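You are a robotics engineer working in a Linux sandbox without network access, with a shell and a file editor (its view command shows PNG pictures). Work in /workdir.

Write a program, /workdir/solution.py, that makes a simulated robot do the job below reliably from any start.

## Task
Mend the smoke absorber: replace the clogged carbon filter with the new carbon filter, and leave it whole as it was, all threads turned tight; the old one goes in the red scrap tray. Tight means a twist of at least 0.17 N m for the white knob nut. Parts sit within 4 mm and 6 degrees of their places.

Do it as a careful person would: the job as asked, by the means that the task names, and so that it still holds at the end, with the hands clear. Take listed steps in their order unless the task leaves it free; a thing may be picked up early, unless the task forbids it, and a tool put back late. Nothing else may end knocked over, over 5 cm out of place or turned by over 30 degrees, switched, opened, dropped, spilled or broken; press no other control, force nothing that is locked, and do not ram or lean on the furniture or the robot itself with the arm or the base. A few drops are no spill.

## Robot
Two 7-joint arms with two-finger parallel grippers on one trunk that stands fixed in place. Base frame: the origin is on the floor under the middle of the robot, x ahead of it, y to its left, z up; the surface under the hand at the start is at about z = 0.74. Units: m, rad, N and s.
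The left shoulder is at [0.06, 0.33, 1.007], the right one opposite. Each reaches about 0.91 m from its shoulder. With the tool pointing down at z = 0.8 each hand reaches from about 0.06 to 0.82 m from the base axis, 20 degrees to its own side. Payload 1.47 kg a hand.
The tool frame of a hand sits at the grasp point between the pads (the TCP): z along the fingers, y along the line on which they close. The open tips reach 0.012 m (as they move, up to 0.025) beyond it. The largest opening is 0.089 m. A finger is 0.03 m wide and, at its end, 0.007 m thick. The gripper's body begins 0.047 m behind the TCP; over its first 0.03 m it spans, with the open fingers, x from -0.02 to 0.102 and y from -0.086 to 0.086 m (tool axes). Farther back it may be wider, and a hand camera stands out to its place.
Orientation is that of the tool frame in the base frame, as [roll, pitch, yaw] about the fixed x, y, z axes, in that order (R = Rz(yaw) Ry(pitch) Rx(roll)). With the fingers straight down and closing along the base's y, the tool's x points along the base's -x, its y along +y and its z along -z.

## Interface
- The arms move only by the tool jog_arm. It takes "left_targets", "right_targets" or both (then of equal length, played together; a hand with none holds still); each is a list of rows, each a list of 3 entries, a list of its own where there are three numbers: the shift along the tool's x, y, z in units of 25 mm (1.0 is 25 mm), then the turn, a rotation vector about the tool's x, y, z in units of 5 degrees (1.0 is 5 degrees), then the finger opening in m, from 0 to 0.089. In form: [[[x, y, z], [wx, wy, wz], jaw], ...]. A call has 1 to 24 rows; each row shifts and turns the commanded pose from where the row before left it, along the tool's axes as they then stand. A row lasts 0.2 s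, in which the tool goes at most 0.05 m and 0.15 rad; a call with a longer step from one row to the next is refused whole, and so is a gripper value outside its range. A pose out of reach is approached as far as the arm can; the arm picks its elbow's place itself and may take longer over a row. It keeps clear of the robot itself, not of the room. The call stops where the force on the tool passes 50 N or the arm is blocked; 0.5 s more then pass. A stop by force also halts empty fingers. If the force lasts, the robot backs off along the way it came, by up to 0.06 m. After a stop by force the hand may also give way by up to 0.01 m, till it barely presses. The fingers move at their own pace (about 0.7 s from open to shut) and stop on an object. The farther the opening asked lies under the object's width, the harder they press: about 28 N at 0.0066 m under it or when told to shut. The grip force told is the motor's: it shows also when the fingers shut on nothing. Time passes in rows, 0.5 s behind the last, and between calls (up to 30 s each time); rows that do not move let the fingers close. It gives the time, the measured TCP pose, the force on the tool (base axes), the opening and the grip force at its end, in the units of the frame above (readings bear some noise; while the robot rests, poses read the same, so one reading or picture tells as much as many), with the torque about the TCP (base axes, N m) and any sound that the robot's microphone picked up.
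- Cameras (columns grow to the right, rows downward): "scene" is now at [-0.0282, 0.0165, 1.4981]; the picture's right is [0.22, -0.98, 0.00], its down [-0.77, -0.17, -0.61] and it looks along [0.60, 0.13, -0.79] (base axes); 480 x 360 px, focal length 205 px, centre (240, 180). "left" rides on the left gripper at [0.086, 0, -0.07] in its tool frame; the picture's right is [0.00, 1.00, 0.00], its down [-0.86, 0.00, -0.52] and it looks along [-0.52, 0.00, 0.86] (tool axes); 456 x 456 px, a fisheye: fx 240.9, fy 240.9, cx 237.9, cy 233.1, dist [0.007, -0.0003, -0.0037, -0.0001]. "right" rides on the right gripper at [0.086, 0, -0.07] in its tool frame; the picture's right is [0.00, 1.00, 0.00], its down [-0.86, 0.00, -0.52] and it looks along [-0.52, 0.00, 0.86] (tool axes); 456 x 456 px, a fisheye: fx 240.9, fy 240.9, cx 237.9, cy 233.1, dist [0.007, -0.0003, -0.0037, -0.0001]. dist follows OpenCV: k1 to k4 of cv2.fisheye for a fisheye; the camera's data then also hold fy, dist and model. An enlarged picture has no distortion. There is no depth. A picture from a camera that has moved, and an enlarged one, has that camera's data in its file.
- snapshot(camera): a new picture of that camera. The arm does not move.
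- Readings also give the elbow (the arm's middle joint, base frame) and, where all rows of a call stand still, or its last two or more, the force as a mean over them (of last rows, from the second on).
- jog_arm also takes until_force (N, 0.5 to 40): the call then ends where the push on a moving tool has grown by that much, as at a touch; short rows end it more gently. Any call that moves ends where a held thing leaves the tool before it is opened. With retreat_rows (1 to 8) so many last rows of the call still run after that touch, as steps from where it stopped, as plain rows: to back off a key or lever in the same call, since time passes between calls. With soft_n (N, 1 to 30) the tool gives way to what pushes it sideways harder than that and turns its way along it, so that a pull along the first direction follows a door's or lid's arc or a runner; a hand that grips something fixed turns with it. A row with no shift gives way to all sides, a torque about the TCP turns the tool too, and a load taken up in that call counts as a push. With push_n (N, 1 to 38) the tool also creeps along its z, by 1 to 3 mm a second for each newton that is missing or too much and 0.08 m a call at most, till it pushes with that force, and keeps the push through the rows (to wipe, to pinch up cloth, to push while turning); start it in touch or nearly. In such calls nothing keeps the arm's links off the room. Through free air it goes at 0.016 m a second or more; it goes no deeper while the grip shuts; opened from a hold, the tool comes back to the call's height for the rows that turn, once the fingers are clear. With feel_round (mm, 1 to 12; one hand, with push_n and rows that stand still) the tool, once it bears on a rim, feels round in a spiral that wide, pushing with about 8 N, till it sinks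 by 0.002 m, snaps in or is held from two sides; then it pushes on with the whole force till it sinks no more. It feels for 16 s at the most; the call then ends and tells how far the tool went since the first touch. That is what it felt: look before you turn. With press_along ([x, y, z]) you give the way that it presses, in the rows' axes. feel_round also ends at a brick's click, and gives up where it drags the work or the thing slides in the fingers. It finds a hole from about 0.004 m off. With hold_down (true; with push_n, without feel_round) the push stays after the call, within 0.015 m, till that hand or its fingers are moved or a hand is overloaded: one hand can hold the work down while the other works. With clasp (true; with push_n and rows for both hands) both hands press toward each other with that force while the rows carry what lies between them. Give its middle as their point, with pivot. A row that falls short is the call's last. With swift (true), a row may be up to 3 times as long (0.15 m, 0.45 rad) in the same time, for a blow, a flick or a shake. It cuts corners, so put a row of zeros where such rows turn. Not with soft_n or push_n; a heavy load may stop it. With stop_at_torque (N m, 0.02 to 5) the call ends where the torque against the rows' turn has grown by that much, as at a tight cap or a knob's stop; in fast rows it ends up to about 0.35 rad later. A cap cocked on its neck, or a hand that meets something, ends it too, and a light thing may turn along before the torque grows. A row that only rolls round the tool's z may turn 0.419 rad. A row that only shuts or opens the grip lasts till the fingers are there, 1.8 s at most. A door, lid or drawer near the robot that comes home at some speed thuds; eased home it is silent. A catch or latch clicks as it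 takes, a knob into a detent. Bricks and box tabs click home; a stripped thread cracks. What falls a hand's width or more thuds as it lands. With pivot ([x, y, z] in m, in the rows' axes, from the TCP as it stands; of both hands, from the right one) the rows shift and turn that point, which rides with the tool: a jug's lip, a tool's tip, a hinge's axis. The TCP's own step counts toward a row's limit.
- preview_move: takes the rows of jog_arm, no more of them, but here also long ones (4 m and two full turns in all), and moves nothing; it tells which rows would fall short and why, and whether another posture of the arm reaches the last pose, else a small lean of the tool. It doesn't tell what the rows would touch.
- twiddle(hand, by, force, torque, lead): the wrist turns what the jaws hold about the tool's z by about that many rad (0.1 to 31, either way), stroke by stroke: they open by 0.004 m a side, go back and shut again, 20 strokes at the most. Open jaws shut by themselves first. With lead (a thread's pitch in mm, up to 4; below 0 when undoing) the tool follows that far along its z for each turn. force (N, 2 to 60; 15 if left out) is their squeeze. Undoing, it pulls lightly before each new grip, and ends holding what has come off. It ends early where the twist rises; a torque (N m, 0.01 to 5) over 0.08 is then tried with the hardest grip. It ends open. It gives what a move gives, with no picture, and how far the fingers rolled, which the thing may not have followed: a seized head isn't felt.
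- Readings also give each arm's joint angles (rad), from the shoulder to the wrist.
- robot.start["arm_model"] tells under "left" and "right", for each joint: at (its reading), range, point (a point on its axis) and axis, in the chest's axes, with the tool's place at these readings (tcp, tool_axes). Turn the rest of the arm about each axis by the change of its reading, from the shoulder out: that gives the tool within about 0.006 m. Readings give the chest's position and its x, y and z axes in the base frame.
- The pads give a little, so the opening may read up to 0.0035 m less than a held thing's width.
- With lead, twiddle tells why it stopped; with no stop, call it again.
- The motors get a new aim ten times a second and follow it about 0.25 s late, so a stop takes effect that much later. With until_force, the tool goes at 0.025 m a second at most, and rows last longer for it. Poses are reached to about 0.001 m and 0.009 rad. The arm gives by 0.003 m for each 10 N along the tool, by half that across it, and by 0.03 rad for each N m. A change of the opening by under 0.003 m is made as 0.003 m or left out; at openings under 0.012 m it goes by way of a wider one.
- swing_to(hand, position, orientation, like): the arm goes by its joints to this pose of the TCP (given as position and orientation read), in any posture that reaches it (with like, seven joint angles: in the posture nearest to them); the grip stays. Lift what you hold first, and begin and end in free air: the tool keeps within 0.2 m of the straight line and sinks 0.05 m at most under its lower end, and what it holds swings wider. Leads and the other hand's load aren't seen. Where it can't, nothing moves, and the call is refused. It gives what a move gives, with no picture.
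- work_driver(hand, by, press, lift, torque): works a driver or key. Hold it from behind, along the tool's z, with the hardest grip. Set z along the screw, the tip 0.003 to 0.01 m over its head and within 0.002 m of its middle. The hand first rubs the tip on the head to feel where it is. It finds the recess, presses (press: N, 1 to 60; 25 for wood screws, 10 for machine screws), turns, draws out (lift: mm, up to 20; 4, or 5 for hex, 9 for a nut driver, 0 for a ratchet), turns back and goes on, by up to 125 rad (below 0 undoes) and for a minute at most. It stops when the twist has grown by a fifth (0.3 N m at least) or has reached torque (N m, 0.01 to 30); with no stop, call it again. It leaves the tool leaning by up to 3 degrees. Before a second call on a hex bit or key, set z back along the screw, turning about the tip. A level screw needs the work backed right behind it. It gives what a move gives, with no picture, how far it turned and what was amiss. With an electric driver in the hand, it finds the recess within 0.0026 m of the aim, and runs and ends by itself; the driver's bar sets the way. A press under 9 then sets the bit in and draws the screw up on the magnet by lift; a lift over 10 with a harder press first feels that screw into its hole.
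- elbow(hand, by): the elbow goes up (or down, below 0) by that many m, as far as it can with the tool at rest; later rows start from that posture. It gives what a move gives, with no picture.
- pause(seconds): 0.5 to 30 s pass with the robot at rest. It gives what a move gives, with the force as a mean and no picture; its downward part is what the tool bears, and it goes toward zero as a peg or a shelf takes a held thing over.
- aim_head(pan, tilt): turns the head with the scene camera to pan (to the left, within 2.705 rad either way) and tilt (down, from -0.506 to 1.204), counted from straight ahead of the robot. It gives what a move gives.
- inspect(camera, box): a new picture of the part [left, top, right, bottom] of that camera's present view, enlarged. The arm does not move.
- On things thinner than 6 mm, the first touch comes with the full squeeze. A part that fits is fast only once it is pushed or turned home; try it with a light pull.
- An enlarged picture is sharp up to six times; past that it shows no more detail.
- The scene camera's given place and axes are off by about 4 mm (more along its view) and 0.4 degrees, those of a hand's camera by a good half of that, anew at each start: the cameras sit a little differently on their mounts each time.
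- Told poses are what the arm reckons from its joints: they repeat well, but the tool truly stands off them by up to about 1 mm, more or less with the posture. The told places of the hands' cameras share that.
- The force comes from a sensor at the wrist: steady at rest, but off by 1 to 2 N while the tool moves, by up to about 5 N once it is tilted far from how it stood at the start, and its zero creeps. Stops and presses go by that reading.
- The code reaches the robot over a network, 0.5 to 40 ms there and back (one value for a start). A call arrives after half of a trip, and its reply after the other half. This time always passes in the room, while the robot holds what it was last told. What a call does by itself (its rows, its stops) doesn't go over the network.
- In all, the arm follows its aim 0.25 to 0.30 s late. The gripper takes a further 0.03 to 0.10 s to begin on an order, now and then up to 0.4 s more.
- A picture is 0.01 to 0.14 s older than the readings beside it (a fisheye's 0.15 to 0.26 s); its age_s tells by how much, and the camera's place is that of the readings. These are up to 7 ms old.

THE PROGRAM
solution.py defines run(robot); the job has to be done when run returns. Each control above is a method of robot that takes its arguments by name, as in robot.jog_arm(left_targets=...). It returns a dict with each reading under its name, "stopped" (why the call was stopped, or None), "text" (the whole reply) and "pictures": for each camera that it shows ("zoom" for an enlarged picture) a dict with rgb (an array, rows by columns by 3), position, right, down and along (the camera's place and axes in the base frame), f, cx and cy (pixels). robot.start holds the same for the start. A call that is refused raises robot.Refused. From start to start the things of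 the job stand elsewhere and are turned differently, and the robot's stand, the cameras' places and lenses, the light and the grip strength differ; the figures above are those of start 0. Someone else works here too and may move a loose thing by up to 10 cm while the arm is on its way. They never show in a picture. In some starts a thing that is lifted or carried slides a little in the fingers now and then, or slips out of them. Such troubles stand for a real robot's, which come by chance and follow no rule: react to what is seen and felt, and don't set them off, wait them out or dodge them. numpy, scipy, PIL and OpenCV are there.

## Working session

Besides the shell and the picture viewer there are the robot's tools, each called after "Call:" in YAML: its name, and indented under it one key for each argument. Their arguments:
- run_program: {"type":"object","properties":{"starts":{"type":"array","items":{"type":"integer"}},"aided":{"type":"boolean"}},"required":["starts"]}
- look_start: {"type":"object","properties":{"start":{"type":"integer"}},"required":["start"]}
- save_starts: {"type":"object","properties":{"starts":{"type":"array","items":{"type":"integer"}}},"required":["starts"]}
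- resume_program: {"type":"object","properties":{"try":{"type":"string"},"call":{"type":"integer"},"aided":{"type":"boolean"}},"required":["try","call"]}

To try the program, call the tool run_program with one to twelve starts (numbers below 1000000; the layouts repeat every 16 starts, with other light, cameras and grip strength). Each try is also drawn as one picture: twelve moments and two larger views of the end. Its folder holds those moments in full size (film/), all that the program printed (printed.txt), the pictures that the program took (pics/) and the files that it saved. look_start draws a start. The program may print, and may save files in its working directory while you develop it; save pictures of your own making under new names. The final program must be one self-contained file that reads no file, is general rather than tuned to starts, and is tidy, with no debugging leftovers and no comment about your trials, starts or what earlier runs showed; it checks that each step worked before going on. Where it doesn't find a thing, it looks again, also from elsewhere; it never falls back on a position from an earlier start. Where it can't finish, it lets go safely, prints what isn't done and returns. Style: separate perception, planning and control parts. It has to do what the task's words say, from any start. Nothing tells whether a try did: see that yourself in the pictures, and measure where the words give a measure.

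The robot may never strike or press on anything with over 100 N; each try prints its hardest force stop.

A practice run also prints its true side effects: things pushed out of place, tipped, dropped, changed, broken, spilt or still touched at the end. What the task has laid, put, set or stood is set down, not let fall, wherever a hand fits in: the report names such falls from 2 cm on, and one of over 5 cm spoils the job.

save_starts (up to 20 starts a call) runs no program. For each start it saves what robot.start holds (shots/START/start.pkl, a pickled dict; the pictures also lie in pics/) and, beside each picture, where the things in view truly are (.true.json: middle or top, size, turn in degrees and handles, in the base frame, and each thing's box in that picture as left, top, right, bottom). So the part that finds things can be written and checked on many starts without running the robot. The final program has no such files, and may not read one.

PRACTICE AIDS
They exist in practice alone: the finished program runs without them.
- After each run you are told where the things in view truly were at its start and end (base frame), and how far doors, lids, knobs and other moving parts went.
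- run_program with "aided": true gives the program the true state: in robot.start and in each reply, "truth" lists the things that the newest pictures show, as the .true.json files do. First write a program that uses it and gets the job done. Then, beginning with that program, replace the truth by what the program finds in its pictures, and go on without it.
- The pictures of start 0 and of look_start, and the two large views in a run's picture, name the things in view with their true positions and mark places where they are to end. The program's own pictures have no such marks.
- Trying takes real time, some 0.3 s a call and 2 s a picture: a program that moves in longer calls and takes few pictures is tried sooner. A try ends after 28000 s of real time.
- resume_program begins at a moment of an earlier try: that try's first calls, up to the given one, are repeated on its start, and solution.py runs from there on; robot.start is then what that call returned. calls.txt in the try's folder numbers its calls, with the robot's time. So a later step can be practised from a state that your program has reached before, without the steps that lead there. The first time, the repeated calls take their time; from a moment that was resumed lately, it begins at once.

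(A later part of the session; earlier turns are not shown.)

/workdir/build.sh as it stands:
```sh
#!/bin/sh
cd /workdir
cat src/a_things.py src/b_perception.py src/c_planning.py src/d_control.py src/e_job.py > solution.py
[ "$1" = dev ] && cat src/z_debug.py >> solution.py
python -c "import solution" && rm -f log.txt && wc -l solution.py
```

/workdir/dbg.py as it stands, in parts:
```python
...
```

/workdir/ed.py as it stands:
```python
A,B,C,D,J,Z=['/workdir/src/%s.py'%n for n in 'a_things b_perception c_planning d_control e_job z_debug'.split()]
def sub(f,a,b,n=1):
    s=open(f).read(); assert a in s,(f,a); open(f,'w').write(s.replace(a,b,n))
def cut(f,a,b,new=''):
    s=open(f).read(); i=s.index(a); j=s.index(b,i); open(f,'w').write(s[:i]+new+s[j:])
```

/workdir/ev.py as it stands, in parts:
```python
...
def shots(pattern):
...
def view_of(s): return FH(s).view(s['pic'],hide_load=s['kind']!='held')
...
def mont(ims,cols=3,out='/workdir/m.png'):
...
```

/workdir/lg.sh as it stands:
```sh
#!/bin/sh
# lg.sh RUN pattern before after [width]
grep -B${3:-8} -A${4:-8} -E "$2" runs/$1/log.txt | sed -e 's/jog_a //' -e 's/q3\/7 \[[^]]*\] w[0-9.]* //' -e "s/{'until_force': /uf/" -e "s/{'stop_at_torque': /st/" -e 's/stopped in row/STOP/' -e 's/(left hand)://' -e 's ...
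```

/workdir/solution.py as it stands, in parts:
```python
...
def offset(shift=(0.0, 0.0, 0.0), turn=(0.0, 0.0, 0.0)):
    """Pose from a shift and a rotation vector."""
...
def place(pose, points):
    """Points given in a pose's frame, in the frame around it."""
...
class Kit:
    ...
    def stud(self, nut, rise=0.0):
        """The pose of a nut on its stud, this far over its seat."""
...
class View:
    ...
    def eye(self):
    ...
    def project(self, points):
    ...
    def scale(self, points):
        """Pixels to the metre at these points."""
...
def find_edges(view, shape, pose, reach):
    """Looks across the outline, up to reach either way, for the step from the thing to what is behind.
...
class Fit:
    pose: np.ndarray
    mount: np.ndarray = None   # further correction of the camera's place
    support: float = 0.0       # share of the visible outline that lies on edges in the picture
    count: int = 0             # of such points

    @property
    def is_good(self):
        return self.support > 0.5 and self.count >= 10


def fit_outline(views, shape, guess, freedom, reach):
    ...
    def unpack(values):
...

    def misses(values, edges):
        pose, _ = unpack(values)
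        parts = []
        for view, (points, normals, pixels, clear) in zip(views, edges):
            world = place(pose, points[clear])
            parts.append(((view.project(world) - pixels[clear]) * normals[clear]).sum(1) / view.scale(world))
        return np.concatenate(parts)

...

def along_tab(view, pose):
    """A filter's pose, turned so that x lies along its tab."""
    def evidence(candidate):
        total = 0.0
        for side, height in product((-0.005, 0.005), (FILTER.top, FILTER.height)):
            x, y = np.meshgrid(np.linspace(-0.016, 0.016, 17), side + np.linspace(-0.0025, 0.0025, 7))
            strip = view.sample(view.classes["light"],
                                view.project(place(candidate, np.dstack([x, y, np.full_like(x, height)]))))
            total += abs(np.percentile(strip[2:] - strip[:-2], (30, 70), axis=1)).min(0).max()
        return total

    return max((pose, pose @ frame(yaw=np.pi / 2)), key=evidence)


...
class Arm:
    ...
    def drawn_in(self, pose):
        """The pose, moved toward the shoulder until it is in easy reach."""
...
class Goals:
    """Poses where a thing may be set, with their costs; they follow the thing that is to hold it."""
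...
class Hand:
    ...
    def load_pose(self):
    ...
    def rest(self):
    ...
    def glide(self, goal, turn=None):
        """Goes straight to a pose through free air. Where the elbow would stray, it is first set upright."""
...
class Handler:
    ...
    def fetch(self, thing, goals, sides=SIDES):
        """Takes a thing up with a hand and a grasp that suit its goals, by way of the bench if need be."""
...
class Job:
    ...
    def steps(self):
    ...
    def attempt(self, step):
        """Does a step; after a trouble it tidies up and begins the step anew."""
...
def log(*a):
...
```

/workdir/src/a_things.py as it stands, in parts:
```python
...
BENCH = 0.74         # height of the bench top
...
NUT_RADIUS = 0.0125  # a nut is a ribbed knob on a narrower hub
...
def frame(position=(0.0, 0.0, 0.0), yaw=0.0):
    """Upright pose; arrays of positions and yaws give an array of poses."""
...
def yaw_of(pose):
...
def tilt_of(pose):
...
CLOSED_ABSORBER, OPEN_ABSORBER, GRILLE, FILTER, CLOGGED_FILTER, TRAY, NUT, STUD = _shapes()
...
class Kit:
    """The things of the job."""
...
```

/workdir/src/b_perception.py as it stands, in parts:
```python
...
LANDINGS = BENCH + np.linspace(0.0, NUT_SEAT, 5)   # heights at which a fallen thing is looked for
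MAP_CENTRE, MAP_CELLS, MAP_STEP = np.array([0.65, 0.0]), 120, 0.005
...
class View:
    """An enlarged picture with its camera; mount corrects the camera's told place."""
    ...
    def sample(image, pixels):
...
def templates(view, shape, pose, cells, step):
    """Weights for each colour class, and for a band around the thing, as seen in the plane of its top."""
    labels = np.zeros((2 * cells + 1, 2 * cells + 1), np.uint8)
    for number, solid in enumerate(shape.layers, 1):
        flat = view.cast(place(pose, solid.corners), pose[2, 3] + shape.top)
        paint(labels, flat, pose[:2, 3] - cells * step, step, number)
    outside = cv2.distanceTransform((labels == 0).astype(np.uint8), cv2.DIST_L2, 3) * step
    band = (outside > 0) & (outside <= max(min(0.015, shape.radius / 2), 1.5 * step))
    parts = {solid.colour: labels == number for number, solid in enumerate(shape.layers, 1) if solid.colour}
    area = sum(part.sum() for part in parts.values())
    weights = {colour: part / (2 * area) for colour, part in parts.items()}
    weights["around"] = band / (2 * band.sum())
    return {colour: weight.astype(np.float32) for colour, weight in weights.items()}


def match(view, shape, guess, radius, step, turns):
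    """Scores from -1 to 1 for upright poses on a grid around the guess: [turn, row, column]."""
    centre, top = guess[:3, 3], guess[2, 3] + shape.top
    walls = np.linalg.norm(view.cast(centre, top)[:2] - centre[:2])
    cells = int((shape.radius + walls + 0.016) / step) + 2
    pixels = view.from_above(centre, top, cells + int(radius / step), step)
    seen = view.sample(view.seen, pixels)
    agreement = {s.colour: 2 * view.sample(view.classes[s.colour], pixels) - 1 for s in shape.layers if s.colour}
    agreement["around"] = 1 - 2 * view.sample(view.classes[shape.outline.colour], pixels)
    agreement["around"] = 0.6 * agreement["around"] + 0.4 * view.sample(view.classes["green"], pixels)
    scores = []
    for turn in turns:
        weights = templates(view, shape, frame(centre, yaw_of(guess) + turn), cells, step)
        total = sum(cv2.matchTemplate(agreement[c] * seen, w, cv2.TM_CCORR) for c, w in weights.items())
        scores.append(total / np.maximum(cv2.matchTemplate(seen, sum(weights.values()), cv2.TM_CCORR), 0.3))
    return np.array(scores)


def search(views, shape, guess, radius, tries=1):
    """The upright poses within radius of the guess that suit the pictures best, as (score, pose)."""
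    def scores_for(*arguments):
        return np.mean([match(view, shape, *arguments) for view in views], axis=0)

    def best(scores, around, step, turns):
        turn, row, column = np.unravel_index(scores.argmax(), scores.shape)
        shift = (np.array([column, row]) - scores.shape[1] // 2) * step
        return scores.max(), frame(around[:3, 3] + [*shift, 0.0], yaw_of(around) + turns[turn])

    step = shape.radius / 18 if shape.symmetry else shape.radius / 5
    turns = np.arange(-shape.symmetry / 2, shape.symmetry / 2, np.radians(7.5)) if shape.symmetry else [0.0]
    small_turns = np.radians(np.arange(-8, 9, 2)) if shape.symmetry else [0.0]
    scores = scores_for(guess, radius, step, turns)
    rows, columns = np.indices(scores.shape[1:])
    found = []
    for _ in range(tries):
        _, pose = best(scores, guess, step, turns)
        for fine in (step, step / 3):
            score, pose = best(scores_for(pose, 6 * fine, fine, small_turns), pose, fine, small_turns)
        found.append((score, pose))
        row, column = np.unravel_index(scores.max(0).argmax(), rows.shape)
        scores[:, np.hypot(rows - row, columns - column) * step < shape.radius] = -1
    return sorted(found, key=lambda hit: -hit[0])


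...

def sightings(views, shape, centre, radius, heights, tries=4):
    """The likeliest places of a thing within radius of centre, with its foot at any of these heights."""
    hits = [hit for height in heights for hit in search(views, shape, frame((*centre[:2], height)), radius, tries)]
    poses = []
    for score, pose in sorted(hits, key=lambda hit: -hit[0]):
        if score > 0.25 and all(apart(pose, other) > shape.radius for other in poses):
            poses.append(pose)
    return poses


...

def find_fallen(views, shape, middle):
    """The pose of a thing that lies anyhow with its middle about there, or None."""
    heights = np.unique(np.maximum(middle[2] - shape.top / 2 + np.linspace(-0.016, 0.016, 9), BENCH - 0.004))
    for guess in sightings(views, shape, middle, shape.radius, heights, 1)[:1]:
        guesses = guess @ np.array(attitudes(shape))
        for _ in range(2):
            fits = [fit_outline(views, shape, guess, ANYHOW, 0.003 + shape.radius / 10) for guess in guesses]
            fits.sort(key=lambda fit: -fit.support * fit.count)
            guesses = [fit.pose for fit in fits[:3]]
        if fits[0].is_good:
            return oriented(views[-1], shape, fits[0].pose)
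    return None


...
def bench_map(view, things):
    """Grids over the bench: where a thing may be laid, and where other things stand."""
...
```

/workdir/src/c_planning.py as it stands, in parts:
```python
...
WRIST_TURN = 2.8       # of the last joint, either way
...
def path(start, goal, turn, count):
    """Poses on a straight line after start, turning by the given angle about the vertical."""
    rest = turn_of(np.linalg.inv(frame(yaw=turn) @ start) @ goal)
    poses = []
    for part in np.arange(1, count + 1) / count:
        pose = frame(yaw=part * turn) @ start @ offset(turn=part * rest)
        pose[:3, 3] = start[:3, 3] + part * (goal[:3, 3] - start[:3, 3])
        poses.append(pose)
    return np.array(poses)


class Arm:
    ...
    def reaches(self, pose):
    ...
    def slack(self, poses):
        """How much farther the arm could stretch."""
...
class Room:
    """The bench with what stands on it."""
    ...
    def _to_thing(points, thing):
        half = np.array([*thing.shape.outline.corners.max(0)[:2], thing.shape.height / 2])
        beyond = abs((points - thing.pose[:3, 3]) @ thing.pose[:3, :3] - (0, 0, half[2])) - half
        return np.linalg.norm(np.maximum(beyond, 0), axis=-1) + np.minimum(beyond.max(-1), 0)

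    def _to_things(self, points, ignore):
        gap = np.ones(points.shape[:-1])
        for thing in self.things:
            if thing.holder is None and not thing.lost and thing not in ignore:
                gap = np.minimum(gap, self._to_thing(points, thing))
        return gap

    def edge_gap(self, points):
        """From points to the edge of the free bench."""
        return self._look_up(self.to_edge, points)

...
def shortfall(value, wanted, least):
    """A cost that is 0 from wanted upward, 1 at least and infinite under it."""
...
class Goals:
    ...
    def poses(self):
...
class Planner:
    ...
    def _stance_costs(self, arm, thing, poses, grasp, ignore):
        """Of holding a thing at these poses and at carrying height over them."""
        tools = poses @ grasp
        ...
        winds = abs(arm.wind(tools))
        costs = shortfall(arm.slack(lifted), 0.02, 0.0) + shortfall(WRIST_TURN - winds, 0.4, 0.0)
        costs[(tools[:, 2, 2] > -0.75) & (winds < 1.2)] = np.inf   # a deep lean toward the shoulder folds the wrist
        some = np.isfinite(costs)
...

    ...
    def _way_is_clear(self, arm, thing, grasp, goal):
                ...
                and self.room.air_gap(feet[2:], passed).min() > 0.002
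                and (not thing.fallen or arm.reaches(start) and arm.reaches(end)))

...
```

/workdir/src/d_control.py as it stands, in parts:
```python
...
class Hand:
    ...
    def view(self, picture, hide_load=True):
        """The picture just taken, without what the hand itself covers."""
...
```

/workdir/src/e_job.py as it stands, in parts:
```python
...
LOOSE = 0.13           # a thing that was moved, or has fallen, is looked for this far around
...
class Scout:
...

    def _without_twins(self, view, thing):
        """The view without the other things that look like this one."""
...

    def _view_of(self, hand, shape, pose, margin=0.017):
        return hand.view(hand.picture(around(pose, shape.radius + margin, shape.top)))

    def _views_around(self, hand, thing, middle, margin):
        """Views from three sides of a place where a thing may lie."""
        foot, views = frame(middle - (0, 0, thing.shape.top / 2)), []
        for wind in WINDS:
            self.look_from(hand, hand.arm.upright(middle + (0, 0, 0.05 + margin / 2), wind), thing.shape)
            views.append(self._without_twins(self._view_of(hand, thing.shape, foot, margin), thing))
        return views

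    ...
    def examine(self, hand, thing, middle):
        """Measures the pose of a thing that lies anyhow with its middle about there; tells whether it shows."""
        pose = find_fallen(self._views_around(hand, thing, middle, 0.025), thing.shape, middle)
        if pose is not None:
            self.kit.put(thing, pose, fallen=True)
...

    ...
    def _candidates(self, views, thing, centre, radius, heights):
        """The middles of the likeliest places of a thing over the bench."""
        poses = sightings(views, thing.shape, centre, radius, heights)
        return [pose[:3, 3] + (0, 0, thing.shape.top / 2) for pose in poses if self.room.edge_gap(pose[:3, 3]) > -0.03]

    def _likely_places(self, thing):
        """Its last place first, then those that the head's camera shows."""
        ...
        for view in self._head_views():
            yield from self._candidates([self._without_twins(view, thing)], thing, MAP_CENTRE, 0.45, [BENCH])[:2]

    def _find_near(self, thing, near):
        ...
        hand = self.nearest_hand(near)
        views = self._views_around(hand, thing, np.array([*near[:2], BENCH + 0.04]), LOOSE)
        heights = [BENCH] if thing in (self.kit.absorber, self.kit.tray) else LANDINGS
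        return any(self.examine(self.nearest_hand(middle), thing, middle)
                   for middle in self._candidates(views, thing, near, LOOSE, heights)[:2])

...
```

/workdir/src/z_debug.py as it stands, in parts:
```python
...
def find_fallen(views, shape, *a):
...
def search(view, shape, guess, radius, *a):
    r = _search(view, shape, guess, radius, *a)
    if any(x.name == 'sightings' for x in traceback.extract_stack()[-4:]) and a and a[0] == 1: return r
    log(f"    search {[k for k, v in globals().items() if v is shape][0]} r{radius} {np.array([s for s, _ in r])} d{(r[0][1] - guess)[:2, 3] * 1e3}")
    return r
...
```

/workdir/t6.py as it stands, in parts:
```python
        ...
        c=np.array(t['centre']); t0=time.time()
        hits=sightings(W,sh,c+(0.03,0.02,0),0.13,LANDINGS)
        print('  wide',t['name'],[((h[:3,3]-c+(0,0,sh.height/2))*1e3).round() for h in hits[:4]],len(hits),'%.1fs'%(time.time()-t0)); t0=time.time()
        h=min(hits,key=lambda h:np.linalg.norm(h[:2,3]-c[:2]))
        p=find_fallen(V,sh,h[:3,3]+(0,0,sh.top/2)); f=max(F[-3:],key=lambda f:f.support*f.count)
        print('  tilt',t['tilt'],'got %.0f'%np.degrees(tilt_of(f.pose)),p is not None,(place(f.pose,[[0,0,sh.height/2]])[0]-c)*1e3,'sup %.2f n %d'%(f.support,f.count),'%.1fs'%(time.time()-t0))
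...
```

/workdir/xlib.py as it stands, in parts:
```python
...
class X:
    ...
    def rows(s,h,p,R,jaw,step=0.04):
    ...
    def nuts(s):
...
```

View /workdir/m.png

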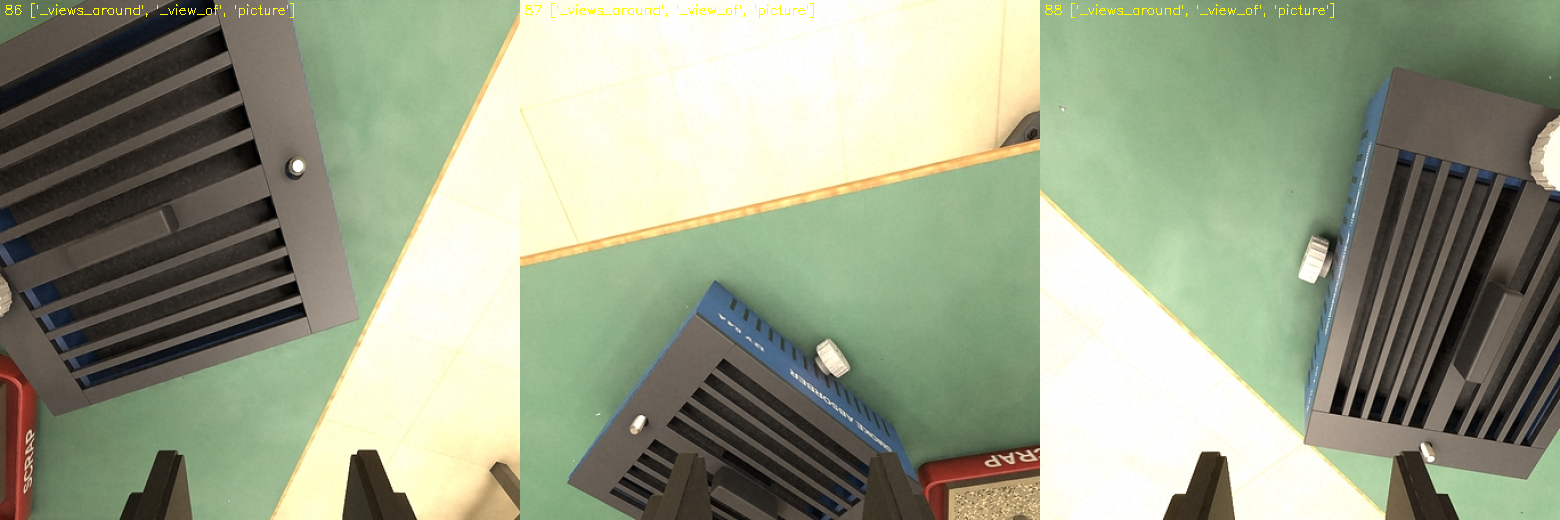

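```bash
cd /workdir; ./lg.sh 017_start12 'found no way there' 8 8 170; cat > e5.py <<'E'
from ed import *
sub(B,'''def search(views, shape, guess, radius, tries=1):
    """The upright poses within radius of the guess that suit the pictures best, as (score, pose)."""
    def scores_for(*arguments):
        return np.mean([match(view, shape, *arguments) for view in views], axis=0)
''','''def search(views, shape, guess, radius, tries=1, may_lie=None):
    """The upright poses within radius of the guess that suit the pictures best, as (score, pose).

    The thing may be hidden in all but two of the views; may_lie tells at which points it can be at all.
    """
    def scores_for(*arguments):
        return np.sort([match(view, shape, *arguments) for view in views], axis=0)[-2:].mean(0)
''')
sub(B,'''    rows, columns = np.indices(scores.shape[1:])
    found = []
''','''    rows, columns = np.indices(scores.shape[1:]) - len(scores[0]) // 2
    if may_lie:
        scores[:, ~may_lie(guess[:3, 3] + step * np.dstack([columns, rows, 0 * rows]))] = -1
    found = []
''')
sub(B,'''        row, column = np.unravel_index(scores.max(0).argmax(), rows.shape)
        scores[:, np.hypot(rows - row, columns - column) * step < shape.radius] = -1''','''        peak = scores.max(0).argmax()
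        scores[:, np.hypot(rows - rows.flat[peak], columns - columns.flat[peak]) * step < shape.radius] = -1''')
cut(B,'def sightings(','    poses = []','''def sightings(views, shape, centre, radius, heights, may_lie):
    """The likeliest places of a thing within radius of centre, with its foot at any of these heights."""
    hits = [hit for height in heights for hit in search(views, shape, frame((*centre[:2], height)), radius, 3, may_lie)]
''')
sub(B,'if score > 0.25 and all','if score > 0.2 and all')
sub(B,'def find_fallen(views, shape, middle):','def find_fallen(views, shape, middle, may_lie):')
sub(B,'shape.radius, heights, 1)[:1]','shape.radius, heights, may_lie)[:1]')
sub(B,'        if fits[0].is_good:\n','        if fits[0].is_good and may_lie(fits[0].pose[:3, 3]):\n')
cut(C,'        half = np.array([*thing.shape','    def _to_things','''        """From points to a thing: its body, and the ridge along it that bears handles, studs and nuts."""
        local, body = (points - thing.pose[:3, 3]) @ thing.pose[:3, :3], thing.shape.outline.corners.max(0)
        gaps = []
        for x, y, top in (body, (body[0], NUT_RADIUS, thing.shape.height)):
            beyond = abs(local - (0, 0, top / 2)) - (x, y, top / 2)
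            gaps.append(np.linalg.norm(np.maximum(beyond, 0), axis=-1) + np.minimum(beyond.max(-1), 0))
        return np.minimum(*gaps)

''')
sub(C,'''    def edge_gap(self, points):''','''    def may_lie(self, thing, points):
        """Whether a lost thing can be at these points: over the bench, and not where its like is known to be."""
        possible = self.edge_gap(points) > -0.01
        for other in self.things:
            if other.shape is thing.shape and other is not thing and not other.lost:
                possible &= np.linalg.norm((points - other.middle)[..., :2], axis=-1) > 1.2 * other.shape.radius
        return possible

    def edge_gap(self, points):''')
sub(C,'''        costs = shortfall(arm.slack(lifted), 0.02, 0.0) + shortfall(WRIST_TURN - winds, 0.4, 0.0)
''','''        slack = np.minimum(arm.slack(tools), arm.slack(lifted) + 0.02 * thing.fallen)
        costs = shortfall(slack, 0.02, 0.0) + shortfall(WRIST_TURN - winds, 0.4, 0.0)
''')
sub(C,'arm.reaches(start) and arm.reaches(end)','arm.reaches(thing.pose @ grasp) and arm.reaches(end)')
cut(J,'    def _without_twins','    def _view_of')
sub(J,'''        foot, views = frame(middle - (0, 0, thing.shape.top / 2)), []''','''        foot, views = frame(middle - (0, 0, shape.top / 2)), []''')
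sub(J,'def _views_around(self, hand, thing, middle','def _views_around(self, hand, shape, middle')
sub(J,'margin / 2), wind), thing.shape)','margin / 2), wind), shape)')
sub(J,'views.append(self._without_twins(self._view_of(hand, thing.shape, foot, margin), thing))','views.append(self._view_of(hand, shape, foot, margin))')
sub(J,'''        pose = find_fallen(self._views_around(hand, thing, middle, 0.025), thing.shape, middle)
''','''        views = self._views_around(hand, thing.shape, middle, 0.025)
        pose = find_fallen(views, thing.shape, middle, partial(self.room.may_lie, thing))
''')
cut(J,'        poses = sightings(views, thing.shape, centre','    def _likely_places','''        poses = sightings(views, thing.shape, centre, radius, heights, partial(self.room.may_lie, thing))
        return [pose[:3, 3] + (0, 0, thing.shape.top / 2) for pose in poses[:3]]

''')
sub(J,'self._candidates([self._without_twins(view, thing)], thing, MAP_CENTRE, 0.45, [BENCH])[:2]','self._candidates([view], thing, MAP_CENTRE, 0.45, [BENCH])')
sub(J,'self._candidates(views, thing, near, LOOSE, heights)[:2])','self._candidates(views, thing, near, LOOSE, heights))')
sub(J,'self._views_around(hand, thing, np.array','self._views_around(hand, thing.shape, np.array')
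sub(Z,"if any(x.name == 'sightings' for x in traceback.extract_stack()[-4:]) and a and a[0] == 1: return r","if any(x.name == 'find_fallen' for x in traceback.extract_stack()[-5:]): return r")
E
python e5.py; ./build.sh dev; cat > t9.py <<'E'
from ev import *
P=pickle.load(open('runs/017_start2/shots.pkl','rb'))
for s in P: s['kind']='x'
W=[view_of(P[i]) for i in (86,87,88)]
kit=Kit()
for t in kit.things:
    t.holder=None; t.pose=P[86]['things'][t.name]
room=Room(*bench_map(View(P[0]['pic']),[]),kit); room.to_edge=Room(bench_map(View(P[0]['pic']),[])[0]|bench_map(View(P[0]['pic']),[])[1],bench_map(View(P[0]['pic']),[])[1],kit).to_edge
ml=partial(room.may_lie,kit.nuts[1])
for h in LANDINGS: print([(round(float(s),2),(p[:3,3]*1e3).round()) for s,p in search(W,NUT,frame((.615,-.139,h)),.13,3,ml)])
p=find_fallen(W,NUT,np.array([.59,-.11,.75]),ml); print(p)
E
python t9.py
```

```text
 441 725.0 l n9uf3.0} p[736. 206.8 765.3] F[ 0.3 -0.1 0.4] T0.0 gap35.5 
 442 726.0 l n1 p[736. 206.8 765.5] F[0.4 0.1 0.5] T0.0 gap24.3 
LIFT_OFF left
 443 731.3 l n24uf7.0} p[736.4 206.9 879.5] F[0.5 0.2 0.1] T-0.01 gap24.3 HELD err[ 0.63 -0.92] dz-14.1 yaw-19 tilt180 rel[ 0.91 -0.62 17.5 ] 
 444 732.9 l n5uf7.0} p[736.1 207. 892.5] F[0.4 0.1 0.3] T0.0 gap24.3 HELD err[-0.09 -0.02] dz-14.1 yaw-19 tilt180 rel[-0. 0.09 17.5 ] 
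_LAY_DOWN left
 445 733.9 swing l n0 dq0.04 p[736.8 206.9 938.4] F[ 0.2 0.1 -0.3] T0.01 gap24.3 HELD err[0.27 0.08] dz-14.0 yaw-19 tilt179 rel[-0.1 -0.26 17.4 ] 
 446 736.7 swing l n0 dq0.01 p[618.3 34.7 915.7] F[0.8 0.3 0.4] T0.06 gap24.3 HELD err[ 0.74 -0.36] dz-20.6 yaw-21 tilt153 rel[ 0.8 0.07 18.83] 
TROUBLE in _lay_down swing_to was refused: it found no way there; nothing moved
_LAY_DOWN left
 448 739.6 swing l n0 dq0.03 p[ 481. -103.4 871.9] F[0.4 0. 0.6] T0.04 gap24.3 HELD err[-0.26 -0.66] dz-20.3 yaw-12 tilt125 rel[ 0.45 0.51 17.96] 
LOWER left
 449 740.4 l n1 p[ 480.9 -103.4 871.7] F[0.5 0. 0.6] T0.03 gap24.3 HELD err[-0.13 -0.67] dz-21.1 yaw-12 tilt125 rel[ 0.71 0.56 17.92] 
 450 745.8 l n24uf3.0} p[ 481.6 -103.5 766.4] F[ 0.3 -0.1 1.2] T0.04 gap24.3 HELD err[ 0.13 -0.55] dz-20.8 yaw-12 tilt125 rel[ 0.28 0.56 18.58] STOP 24 the force on the t
LOWERED True over-0.2 first nut ()
 451 746.7 l n1 p[ 481.6 -103.5 766.4] F[ 0.4 -0.1 0.8] T0.03 gap35.5 
 452 748.5 l n6 p[ 480.5 -103.2 874.9] F[0.3 0.1 0.3] T0.02 gap35.5 
2062 solution.py
[(0.46, array([ 468., -213.,  740.])), (0.43, array([ 491., -103.,  740.])), (0.41, array([ 671., -212.,  740.]))]
[(0.49, array([ 482., -205.,  759.])), (0.47, array([ 505., -102.,  759.])), (0.4, array([ 658., -205.,  759.]))]
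[(0.5, array([ 518., -103.,  777.])), (0.47, array([ 759., -200.,  777.])), (0.46, array([ 486., -196.,  777.]))]
[(0.5, array([ 530., -104.,  796.])), (0.46, array([ 499., -187.,  796.])), (0.39, array([ 720., -187.,  796.]))]
[(0.5, array([ 542., -105.,  814.])), (0.48, array([ 744., -186.,  814.])), (0.48, array([ 492., -177.,  814.]))]
None
```

```bash
cd /workdir; cat > e6.py <<'E'
from ed import *
cut(B,'    agreement = {s.colour: 2 * view.sample','    scores = []','''    colours = {solid.colour for solid in (*shape.layers, shape.outline) if solid.colour}
    shares = {colour: view.sample(view.classes[colour], pixels) for colour in colours}
    if shape is NUT:   # what is white over a wide stretch is floor or paper
        shares["white"] = cv2.morphologyEx(shares["white"], cv2.MORPH_TOPHAT, np.ones((int(0.03 / step),) * 2))
    agreement = {colour: 2 * share - 1 for colour, share in shares.items()}
    agreement["around"] = 0.4 * view.sample(view.classes["green"], pixels) - 0.6 * agreement[shape.outline.colour]
''')
E
python e6.py; cat >> t9.py <<'E'
ims=[]
for h in LANDINGS[::4]:
  for v in W:
    m=match(v,NUT,frame((.615,-.139,h)),.13,.0025,[0.])[0]; ims.append(cv2.applyColorMap(cv2.resize(np.clip(m*255+60,0,255).astype(np.uint8),(400,400)),cv2.COLORMAP_JET))
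for v in W: ims.append(cv2.resize(cv2.cvtColor((v.classes['white']*255).astype(np.uint8),cv2.COLOR_GRAY2BGR),(400,400)))
mont(ims)
E
python t9.py
```

```text
[(0.43, array([ 491., -103.,  740.])), (0.37, array([ 587., -112.,  740.])), (0.27, array([554., -16., 740.]))]
[(0.47, array([ 505., -102.,  759.])), (0.31, array([ 735., -146.,  759.])), (0.29, array([558., -31., 759.]))]
[(0.69, array([ 482., -197.,  777.])), (0.5, array([ 518., -103.,  777.])), (0.31, array([ 722., -141.,  777.]))]
[(0.6, array([ 485., -188.,  796.])), (0.51, array([ 748., -194.,  796.])), (0.5, array([ 530., -104.,  796.]))]
[(0.63, array([ 492., -179.,  814.])), (0.51, array([ 740., -187.,  814.])), (0.5, array([ 542., -105.,  814.]))]
None
```

View /workdir/m.png

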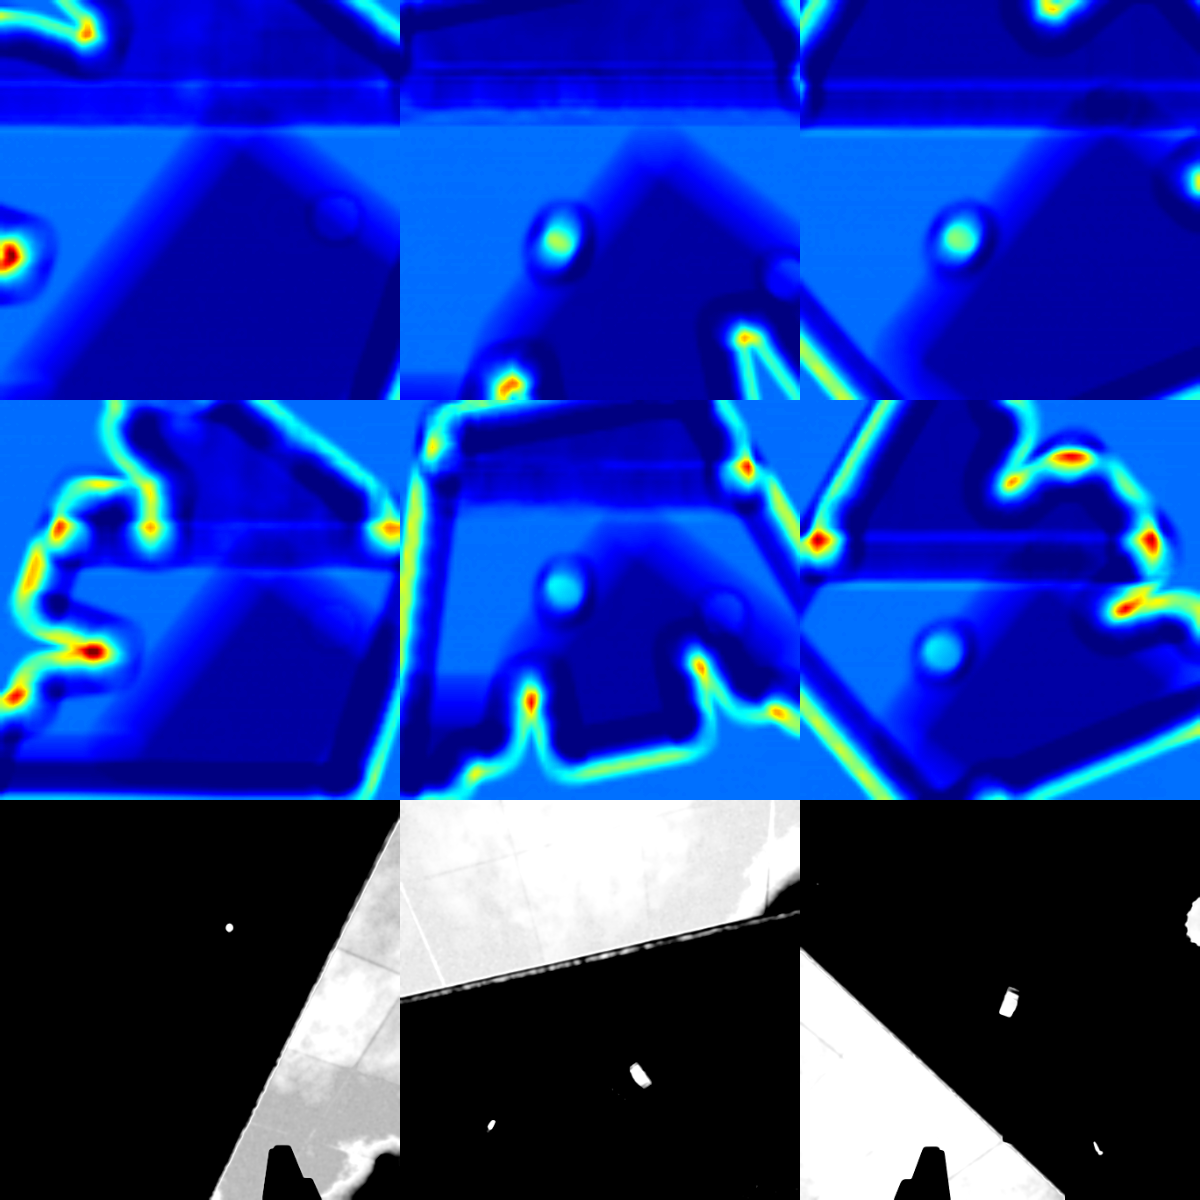

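```bash
cd /workdir; cat > e7.py <<'E'
from ed import *
cut(B,'    weights = {colour: part / (2 * area)','def match','''    return {colour: np.float32(part / area) for colour, part in parts.items()}, np.float32(band / band.sum())


''')
cut(B,'    agreement = {colour: 2 * share','def search','''    clear = 0.4 * view.sample(view.classes["green"], pixels) + 0.6 * (1 - 2 * shares[shape.outline.colour])

    def mean(*pairs):
        total = sum(cv2.matchTemplate(image * seen, weight, cv2.TM_CCORR) for image, weight in pairs)
        return total / np.maximum(cv2.matchTemplate(seen, sum(weight for _, weight in pairs), cv2.TM_CCORR), 0.25)

    scores = []
    for turn in turns:
        parts, band = templates(view, shape, frame(centre, yaw_of(guess) + turn), cells, step)
        scores.append(mean(*((shares[colour], part) for colour, part in parts.items())) + (mean((clear, band)) - 1) / 2)
    return np.array(scores)


''')
E
python e7.py; sed -i '/^ims=\[\]/,$d' t9.py; cat >> t9.py <<'E'
import ev
_f=ev.fit_outline; F=[]
def ff(*a): 
    f=_f(*a); F.append(f); return f
ev.fit_outline=ff
p=find_fallen(W,NUT,np.array([.59,-.11,.75]),ml); print([(f.support,f.count,tilt_of(f.pose)) for f in F[-3:]])
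E
python t9.py; sed -i 's/sightings(W,sh,c+(0.03,0.02,0),0.13,LANDINGS)/sightings(W,sh,c+(0.03,0.02,0),0.13,LANDINGS,None)/; s/(0,0,sh.top\/2));/(0,0,sh.top\/2),lambda p:np.ones(p.shape[:-1],bool));/' t6.py; python t6.py;  python t2.py '01[23]*' 2>&1 | tail -30; cat t1.py | head -30
```

```text
[(0.37, array([ 587., -112.,  740.])), (0.37, array([ 587., -112.,  740.])), (0.37, array([ 587., -112.,  740.]))]
[(0.59, array([ 472., -207.,  759.])), (0.26, array([ 587., -116.,  759.])), (0.26, array([ 587., -116.,  759.]))]
[(0.61, array([ 752., -199.,  777.])), (0.57, array([ 484., -196.,  777.])), (0.13, array([ 585., -131.,  777.]))]
[(0.44, array([ 735., -190.,  796.])), (0.41, array([ 485., -188.,  796.])), (0.41, array([ 486., -188.,  796.]))]
[(0.41, array([ 492., -179.,  814.])), (0.36, array([ 712., -179.,  814.])), (0.28, array([ 738., -187.,  814.]))]
None
[(np.float64(0.4827586206896552), 112, np.float64(1.6188855564902989)), (np.float64(0.4043478260869565), 93, np.float64(1.4200989414967091)), (np.float64(0.2918454935622318), 68, np.float64(1.5589958218112163))]
014_start0 [9, 11, 13] [10, 12, 14]
  wide white knob nut [array([-1., -1.,  0.]), array([-67., -78.,  75.]), array([-75., -95.,  56.]), array([ -83., -112.,   38.])] 7 0.3s
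  tilt 180 got 178 True [-0.42  0.22 -0.69] sup 0.75 n 191 1.2s
014_start3 [11, 13, 15] [12, 14, 16]
  wide white knob nut [array([-1., -1.,  0.]), array([ 34., 134.,  19.]), array([ 60., 143.,   0.]), array([ 42., 119.,  75.])] 4 0.3s
  tilt 180 got 179 True [-0.66  0.04  0.  ] sup 0.78 n 197 1.3s
014_start8 [14, 16, 18] [15, 17, 19]
  wide white knob nut [array([-2., -1., -6.]), array([ -80., -106.,   32.]), array([-76., 142.,  -6.]), array([-81., 111.,  -6.])] 10 0.3s
  tilt 90 got 90 True [-0.26  0.43 -1.13] sup 0.73 n 170 1.3s
014_start12 [11, 13, 15] [12, 14, 16]
  wide white knob nut [array([-2., -1., -7.]), array([-93.,   7.,  12.]), array([67., 90., 68.]), array([-2., 25., 31.])] 7 0.3s
  tilt 129 got 129 True [-1.24  0.28 -0.27] sup 0.80 n 198 1.3s
014_start15 [13, 15, 17] [14, 16, 18]
  wide white knob nut [array([ 1., -0., -4.]), array([ 40., 118.,  15.]), array([-13., 127.,  52.]), array([ 55., 131.,  -4.])] 9 0.3s
  tilt 45 got 45 True [-0.34 -0.59 -0.88] sup 0.78 n 162 1.3s
FAR 012_start3:31 new filter 3.6673486077043354
FAR 013_start12:4 smoke absorber 216.83071770781393
  ('CLOGGED_FILTER', False, True) 12 rms 1.03 max 1.65 yaw 0.5 sup [1. 1. 1.] score [0.73 0.76 0.78] other 0.33
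  ('CLOSED_ABSORBER', False, False) 124 rms 19.62 max 216.83 yaw 8.0 sup [0.65 0.7  0.87] score [0.34 0.66 0.76] other 0.37
  ('CLOSED_ABSORBER', False, True) 124 rms 1.10 max 2.58 yaw 1.3 sup [0.64 0.78 0.9 ] score [0.55 0.68 0.77] other 0.36
  ('CLOSED_ABSORBER', True, True) 27 rms 1.42 max 2.96 yaw 0.9 sup [0.69 0.75 0.92] score [0.66 0.71 0.8 ] other 0.30
  ('FILTER', False, True) 17 rms 1.23 max 3.67 yaw 0.6 sup [1. 1. 1.] score [0.93 0.94 0.96] other 0.50
  ('GRILLE', False, True) 26 rms 0.77 max 1.47 yaw 0.4 sup [0.87 0.89 1.  ] score [0.73 0.76 0.87] other 0.32
  ('NUT', False, True) 106 rms 1.02 max 2.40 yaw 0.0 sup [0.81 0.85 0.89] score [0.61 0.71 0.86] other 0.41
  ('OPEN_ABSORBER', False, False) 5 rms 1.19 max 1.44 yaw 0.3 sup [0.93 0.95 0.99] score [0.7  0.71 0.76] other 0.16
  ('OPEN_ABSORBER', False, True) 27 rms 0.88 max 1.80 yaw 0.6 sup [0.94 0.96 0.98] score [0.81 0.82 0.84] other 0.39
  ('OPEN_ABSORBER', True, True) 25 rms 0.83 max 1.75 yaw 0.6 sup [0.94 1.   1.  ] score [0.83 0.86 0.89] other 0.41
  ('TRAY', True, True) 13 rms 1.21 max 2.03 yaw 89.9 sup [0.97 1.   1.  ] score [0.94 0.94 0.97] other 0.55
exec(open('dbg.py').read())
ims=[]
for d,tag,n,sh in((29,'filter','new carbon filter',FILTER),(23,'absorber','smoke absorber',CLOSED_ABSORBER)):
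    S=pickle.load(open(f'runs/009_start{d}/shots.pkl','rb'))
    L=[s for s in S if s['tag']==tag]; true=tp([t for s in L for t in s['truth'] if t['name']==n][0]); V=[View(s['pic']) for s in L]
    f=fit_outline(V,sh,true,RESTING,0.009,MOUNT_ERROR)
    ims+=[draw(View(s['pic'],f.mount),sh,f.pose,1.1) for s in L]
mont(ims,3)
```

```bash
cd /workdir; cat > e8.py <<'E'
from ed import *
sub(B,'''        shares["white"] = cv2.morphologyEx(shares["white"], cv2.MORPH_TOPHAT, np.ones((int(0.03 / step),) * 2))
''','''        wide = np.ones((int(0.03 / step),) * 2)
        shares["white"] = cv2.morphologyEx(np.maximum(shares["white"], 1 - seen), cv2.MORPH_TOPHAT, wide)
''')
sub(B,'* step < shape.radius] = -1','* step < shape.radius + 0.02] = -1')
sub(B,'''    support: float = 0.0       # share of the visible outline that lies on edges in the picture
''','''    support: float = 0.0       # share of the visible outline that lies on edges, in the two best pictures
''')
cut(B,'    def misses(values, edges):','def along_tab','''    def misses(values):
        pose, _ = unpack(values)
        for view, (points, normals, pixels, _) in zip(views, edges):
            world = place(pose, points)
            yield ((view.project(world) - pixels) * normals).sum(1) / view.scale(world)

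    for width in np.geomspace(reach, 0.001, 3 + int(reach > 0.005) * 3):
        edges = [find_edges(view, shape, unpack(change)[0], width) for view in views]
        # the edges at a thing's foot are blurred by its shadow
        trust = np.concatenate([clear * np.where(points[:, 2] > foot, 1.0, 0.02) for points, _, _, clear in edges])
        for tolerance in (width / 2, width / 4, width / 6):
            miss, *varied = (np.concatenate(list(misses(change + step))) for step in 1e-3 * np.eye(13, 12, -1))
            slopes = (np.array(varied) - miss).T / 1e-3
            weights = trust / (1 + (miss / tolerance) ** 2) / (0.0006 + width / 2) ** 2
            change = change - np.linalg.solve(slopes.T * weights @ slopes + np.eye(12),
                                              slopes.T @ (weights * miss) + change)
    pose, mount = unpack(change)
    close = np.maximum(0.0005 + shape.radius / 200, 1.0 / views[0].scale(pose[:3, 3]))
    hits = [(clear & (abs(miss) < close))[points[:, 2] > foot]
            for miss, (points, _, _, clear) in zip(misses(change), edges)]
    hits = np.concatenate(sorted(hits, key=np.sum)[-2:])
    for view, camera in zip(views, cameras):
        view.camera = camera
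    return Fit(pose, mount, hits.sum() / max(hits.size, 1), hits.sum())


''')
E
python e8.py; python t9.py; python t6.py | grep tilt
cat > src/x_exp.py <<'E'

SALT, ROUNDS = 1, 5
def _run(robot):
    job = Job(robot); kit, H = job.kit, job.handler
    rng = np.random.default_rng(zlib.crc32(robot.start['pictures']['scene']['rgb'].tobytes()) + SALT)
    for _, step in job.steps()[:3]: job.attempt(step)
    nut = kit.nuts[0]
    for k in range(ROUNDS):
        def drop():
            if st: return
            # drop it somewhere between its parking place and a stud
            target = kit.stud(kit.nuts[rng.integers(2)]) @ frame((rng.normal(0, 0.03), rng.normal(0, 0.05), 0))
            goals = Goals(frame((*kit.stud(nut)[:2, 3], BENCH + 0.08), np.arange(12) * np.pi / 6), kit.absorber)
            hand = H.fetch(nut, goals)
            part = rng.uniform(0.3, 1.0)
            pose = hand.arm.drawn_in(frame(part * (target - hand.load_pose)[:3, 3] * (1, 1, 0)) @ hand.aim)
            hand.glide(pose, 0.0)
            hand.glide(hand.aim @ offset(turn=(0, rng.normal(0, 0.25), 0)))
            st.append(1)
            log('INJECT drop', hand.load_pose[:3, 3] * 1e3); hand.jaw = hand.gap + 0.007; hand.rest()
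        st = []
        try: job.attempt(drop)
        except Trouble as t:
            print('round', k, t); return
    print('all rounds done')
E
./build.sh dev && cat src/x_exp.py >> solution.py
```

```text
[(0.37, array([ 587., -112.,  740.])), (0.02, array([ 497., -103.,  740.])), (0.0, array([ 500., -119.,  740.]))]
[(0.26, array([ 587., -116.,  759.])), (0.02, array([ 512., -103.,  759.])), (0.01, array([507., -98., 759.]))]
[(0.21, array([ 484., -197.,  777.])), (0.13, array([ 585., -131.,  777.])), (0.02, array([ 526., -102.,  777.]))]
[(0.12, array([ 585., -140.,  796.])), (0.1, array([ 573., -110.,  796.])), (0.02, array([ 540., -103.,  796.]))]
[(0.12, array([ 711., -179.,  814.])), (0.09, array([ 586., -149.,  814.])), (0.08, array([ 570., -107.,  814.]))]
[[ 0.2  -0.44 -0.87  0.6 ]
 [-0.46  0.75 -0.48 -0.11]
 [ 0.87  0.5  -0.05  0.75]
 [ 0.    0.    0.    1.  ]]
[(np.float64(0.6298701298701299), np.int64(97), np.float64(1.6188855564909648)), (np.float64(0.487012987012987), np.int64(75), np.float64(1.4200989414965877)), (np.float64(0.3419354838709677), np.int64(53), np.float64(1.558995821814003))]
  tilt 180 got 178 True [-0.42  0.22 -0.69] sup 0.80 n 135 1.1s
  tilt 180 got 179 True [-0.66  0.04  0.  ] sup 0.80 n 135 1.1s
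  tilt 90 got 90 True [-0.26  0.43 -1.13] sup 0.75 n 117 1.1s
  tilt 129 got 129 True [-1.24  0.28 -0.26] sup 0.85 n 138 1.1s
  tilt 45 got 45 True [-0.34 -0.59 -0.88] sup 0.81 n 115 1.1s
2066 solution.py
```

Call:
run_program:
  starts: [5,2,12,9]
  aided: true

```text
start 5: the program ran to its end; ended at 2436 s after 1599 calls; force stops 0; side effects: none; picture: runs/018_start5/film.png
truly, at the start (base frame, m): smoke absorber middle [0.681, -0.047, 0.783], turned -16.0 degrees; new carbon filter middle [0.45, -0.099, 0.754], turned 69.0 degrees; absorber grille middle [0.681, -0.047, 0.822], turned -16.0 degrees; white knob nut middle [0.608, -0.026, 0.822], turned -16.0 degrees; white knob nut middle [0.753, -0.067, 0.822], turned -16.0 degrees; clogged carbon filter middle [0.681, -0.047, 0.792], turned -16.0 degrees; red scrap tray top [0.45, 0.085, 0.744], turned 0.0 degrees; scrap tray middle [0.45, 0.085, 0.754], turned 0.0 degrees; leaflet middle [0.717, 0.32, 0.873], turned 6.0 degrees
truly, at the end (base frame, m): smoke absorber middle [0.632, -0.086, 0.783], turned -16.0 degrees; new carbon filter middle [0.45, -0.099, 0.754], turned 69.0 degrees; absorber grille middle [0.632, -0.086, 0.822], turned -16.0 degrees; white knob nut middle [0.52, -0.143, 0.753], turned -77.0 degrees; clogged carbon filter middle [0.632, -0.086, 0.792], turned -16.0 degrees; red scrap tray top [0.45, 0.085, 0.744], turned 0.0 degrees; scrap tray middle [0.45, 0.085, 0.754], turned 0.0 degrees
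truly, parts that move: brown kit box inner wall turns from 90 (shut) to 0 (open) degrees: 0 at the start, 0 to 0 on the way, 0 at the end
round 0 the first nut is not at its place

start 2: the program ran to its end; ended at 3727 s after 2495 calls; force stops 0; side effects: sa nut0 on the floor; picture: runs/018_start2/film.png
truly, at the start (base frame, m): smoke absorber middle [0.696, -0.044, 0.783], turned -53.0 degrees; new carbon filter middle [0.438, -0.094, 0.754], turned -102.0 degrees; absorber grille middle [0.696, -0.044, 0.822], turned -53.0 degrees; white knob nut middle [0.651, 0.016, 0.822], turned -53.0 degrees; white knob nut middle [0.742, -0.104, 0.822], turned -53.0 degrees; clogged carbon filter middle [0.696, -0.044, 0.792], turned -53.0 degrees; red scrap tray top [0.45, 0.085, 0.744], turned 0.0 degrees; leaflet middle [0.622, 0.32, 0.873], turned 1.0 degrees; scrap tray middle [0.45, 0.085, 0.754], turned 0.0 degrees
truly, at the end (base frame, m): smoke absorber middle [0.657, -0.063, 0.783], turned -53.0 degrees; new carbon filter middle [0.438, -0.094, 0.754], turned -102.0 degrees; absorber grille middle [0.657, -0.063, 0.822], turned -53.0 degrees; white knob nut middle [0.702, -0.123, 0.822], turned -53.0 degrees; clogged carbon filter middle [0.657, -0.063, 0.792], turned -53.0 degrees; red scrap tray top [0.45, 0.085, 0.744], turned 0.0 degrees; leaflet middle [0.622, 0.32, 0.873], turned 1.0 degrees; scrap tray middle [0.45, 0.085, 0.754], turned 0.0 degrees
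truly, parts that move: brown kit box inner wall turns from 90 (shut) to 0 (open) degrees: 0 at the start, 0 to 0 on the way, 0 at the end
round 4 there is no way to move the first nut

start 12: the program ran to its end; ended at 360 s after 214 calls; force stops 0; side effects: none; picture: runs/018_start12/film.png
truly, at the start (base frame, m): smoke absorber middle [0.633, 0.123, 0.783], turned 4.0 degrees; new carbon filter middle [0.621, -0.118, 0.754], turned -77.0 degrees; absorber grille middle [0.633, 0.123, 0.822], turned 4.0 degrees; white knob nut middle [0.558, 0.118, 0.822], turned 4.0 degrees; white knob nut middle [0.708, 0.128, 0.822], turned 4.0 degrees; clogged carbon filter middle [0.633, 0.123, 0.792], turned 4.0 degrees; red scrap tray top [0.4, 0.085, 0.744], turned 0.0 degrees; scrap tray middle [0.4, 0.085, 0.754], turned 0.0 degrees; leaflet middle [0.671, 0.327, 0.873], turned 4.0 degrees
truly, at the end (base frame, m): smoke absorber middle [0.601, 0.093, 0.783], turned 3.0 degrees; new carbon filter middle [0.621, -0.118, 0.754], turned -77.0 degrees; absorber grille middle [0.601, 0.093, 0.822], turned 3.0 degrees; white knob nut middle [0.5, 0.02, 0.753], turned -108.0 degrees; white knob nut middle [0.676, 0.097, 0.822], turned 3.0 degrees; clogged carbon filter middle [0.601, 0.093, 0.792], turned 3.0 degrees; red scrap tray top [0.4, 0.085, 0.744], turned 0.0 degrees; scrap tray middle [0.4, 0.085, 0.754], turned 0.0 degrees; leaflet middle [0.671, 0.327, 0.873], turned 4.0 degrees
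truly, parts that move: brown kit box inner wall turns from 90 (shut) to 0 (open) degrees: 0 at the start, 0 to 0 on the way, 0 at the end; brown kit box left front ear turns from 90 (shut) to 0 (open) degrees: -0 at the start, -0 to -0 on the way, -0 at the end; brown kit box wall top turns from 90 (shut) to 0 (open) degrees: -0 at the start, -0 to -0 on the way, -0 at the end; brown kit box front wall turns from 90 (shut) to 0 (open) degrees: -0 at the start, -0 to -0 on the way, -0 at the end
round 1 there is no way to move the first nut

start 9: the program ran to its end; ended at 733 s after 434 calls; force stops 0; side effects: none; picture: runs/018_start9/film.png
truly, at the start (base frame, m): smoke absorber middle [0.682, 0.062, 0.783], turned -5.0 degrees; new carbon filter middle [0.486, -0.11, 0.754], turned 170.0 degrees; absorber grille middle [0.682, 0.062, 0.822], turned -5.0 degrees; white knob nut middle [0.607, 0.068, 0.822], turned -5.0 degrees; white knob nut middle [0.756, 0.055, 0.822], turned -5.0 degrees; clogged carbon filter middle [0.682, 0.062, 0.792], turned -5.0 degrees; red scrap tray top [0.4, 0.085, 0.744], turned 0.0 degrees; scrap tray middle [0.4, 0.085, 0.754], turned 0.0 degrees; leaflet middle [0.625, 0.364, 0.873], turned 1.0 degrees
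truly, at the end (base frame, m): smoke absorber middle [0.612, 0.092, 0.783], turned -5.0 degrees; new carbon filter middle [0.486, -0.11, 0.754], turned 170.0 degrees; absorber grille middle [0.612, 0.092, 0.822], turned -5.0 degrees; white knob nut middle [0.641, -0.113, 0.747], turned -107.0 degrees; white knob nut middle [0.687, 0.086, 0.822], turned -5.0 degrees; clogged carbon filter middle [0.612, 0.092, 0.792], turned -5.0 degrees; red scrap tray top [0.4, 0.085, 0.744], turned 0.0 degrees; scrap tray middle [0.4, 0.085, 0.754], turned 0.0 degrees; servo motor middle [0.984, -0.077, 0.75], turned 12.0 degrees; pulse tester middle [0.985, 0.04, 0.75], turned 80.0 degrees; leaflet middle [0.625, 0.364, 0.873], turned 1.0 degrees
truly, parts that move: brown kit box inner wall turns from 90 (shut) to 0 (open) degrees: 0 at the start, 0 to 0 on the way, 0 at the end; brown kit box wall top turns from 90 (shut) to 0 (open) degrees: -0 at the start, -0 to -0 on the way, -0 at the end; brown kit box front wall turns from 90 (shut) to 0 (open) degrees: -0 at the start, -0 to -0 on the way, -0 at the end; brown kit box right front ear turns from 90 (shut) to 0 (open) degrees: -0 at the start, -0 to -0 on the way, -0 at the end; brown kit box left front ear turns from 90 (shut) to 0 (open) degrees: -0 at the start, -0 to -0 on the way, -0 at the end
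all rounds done
```

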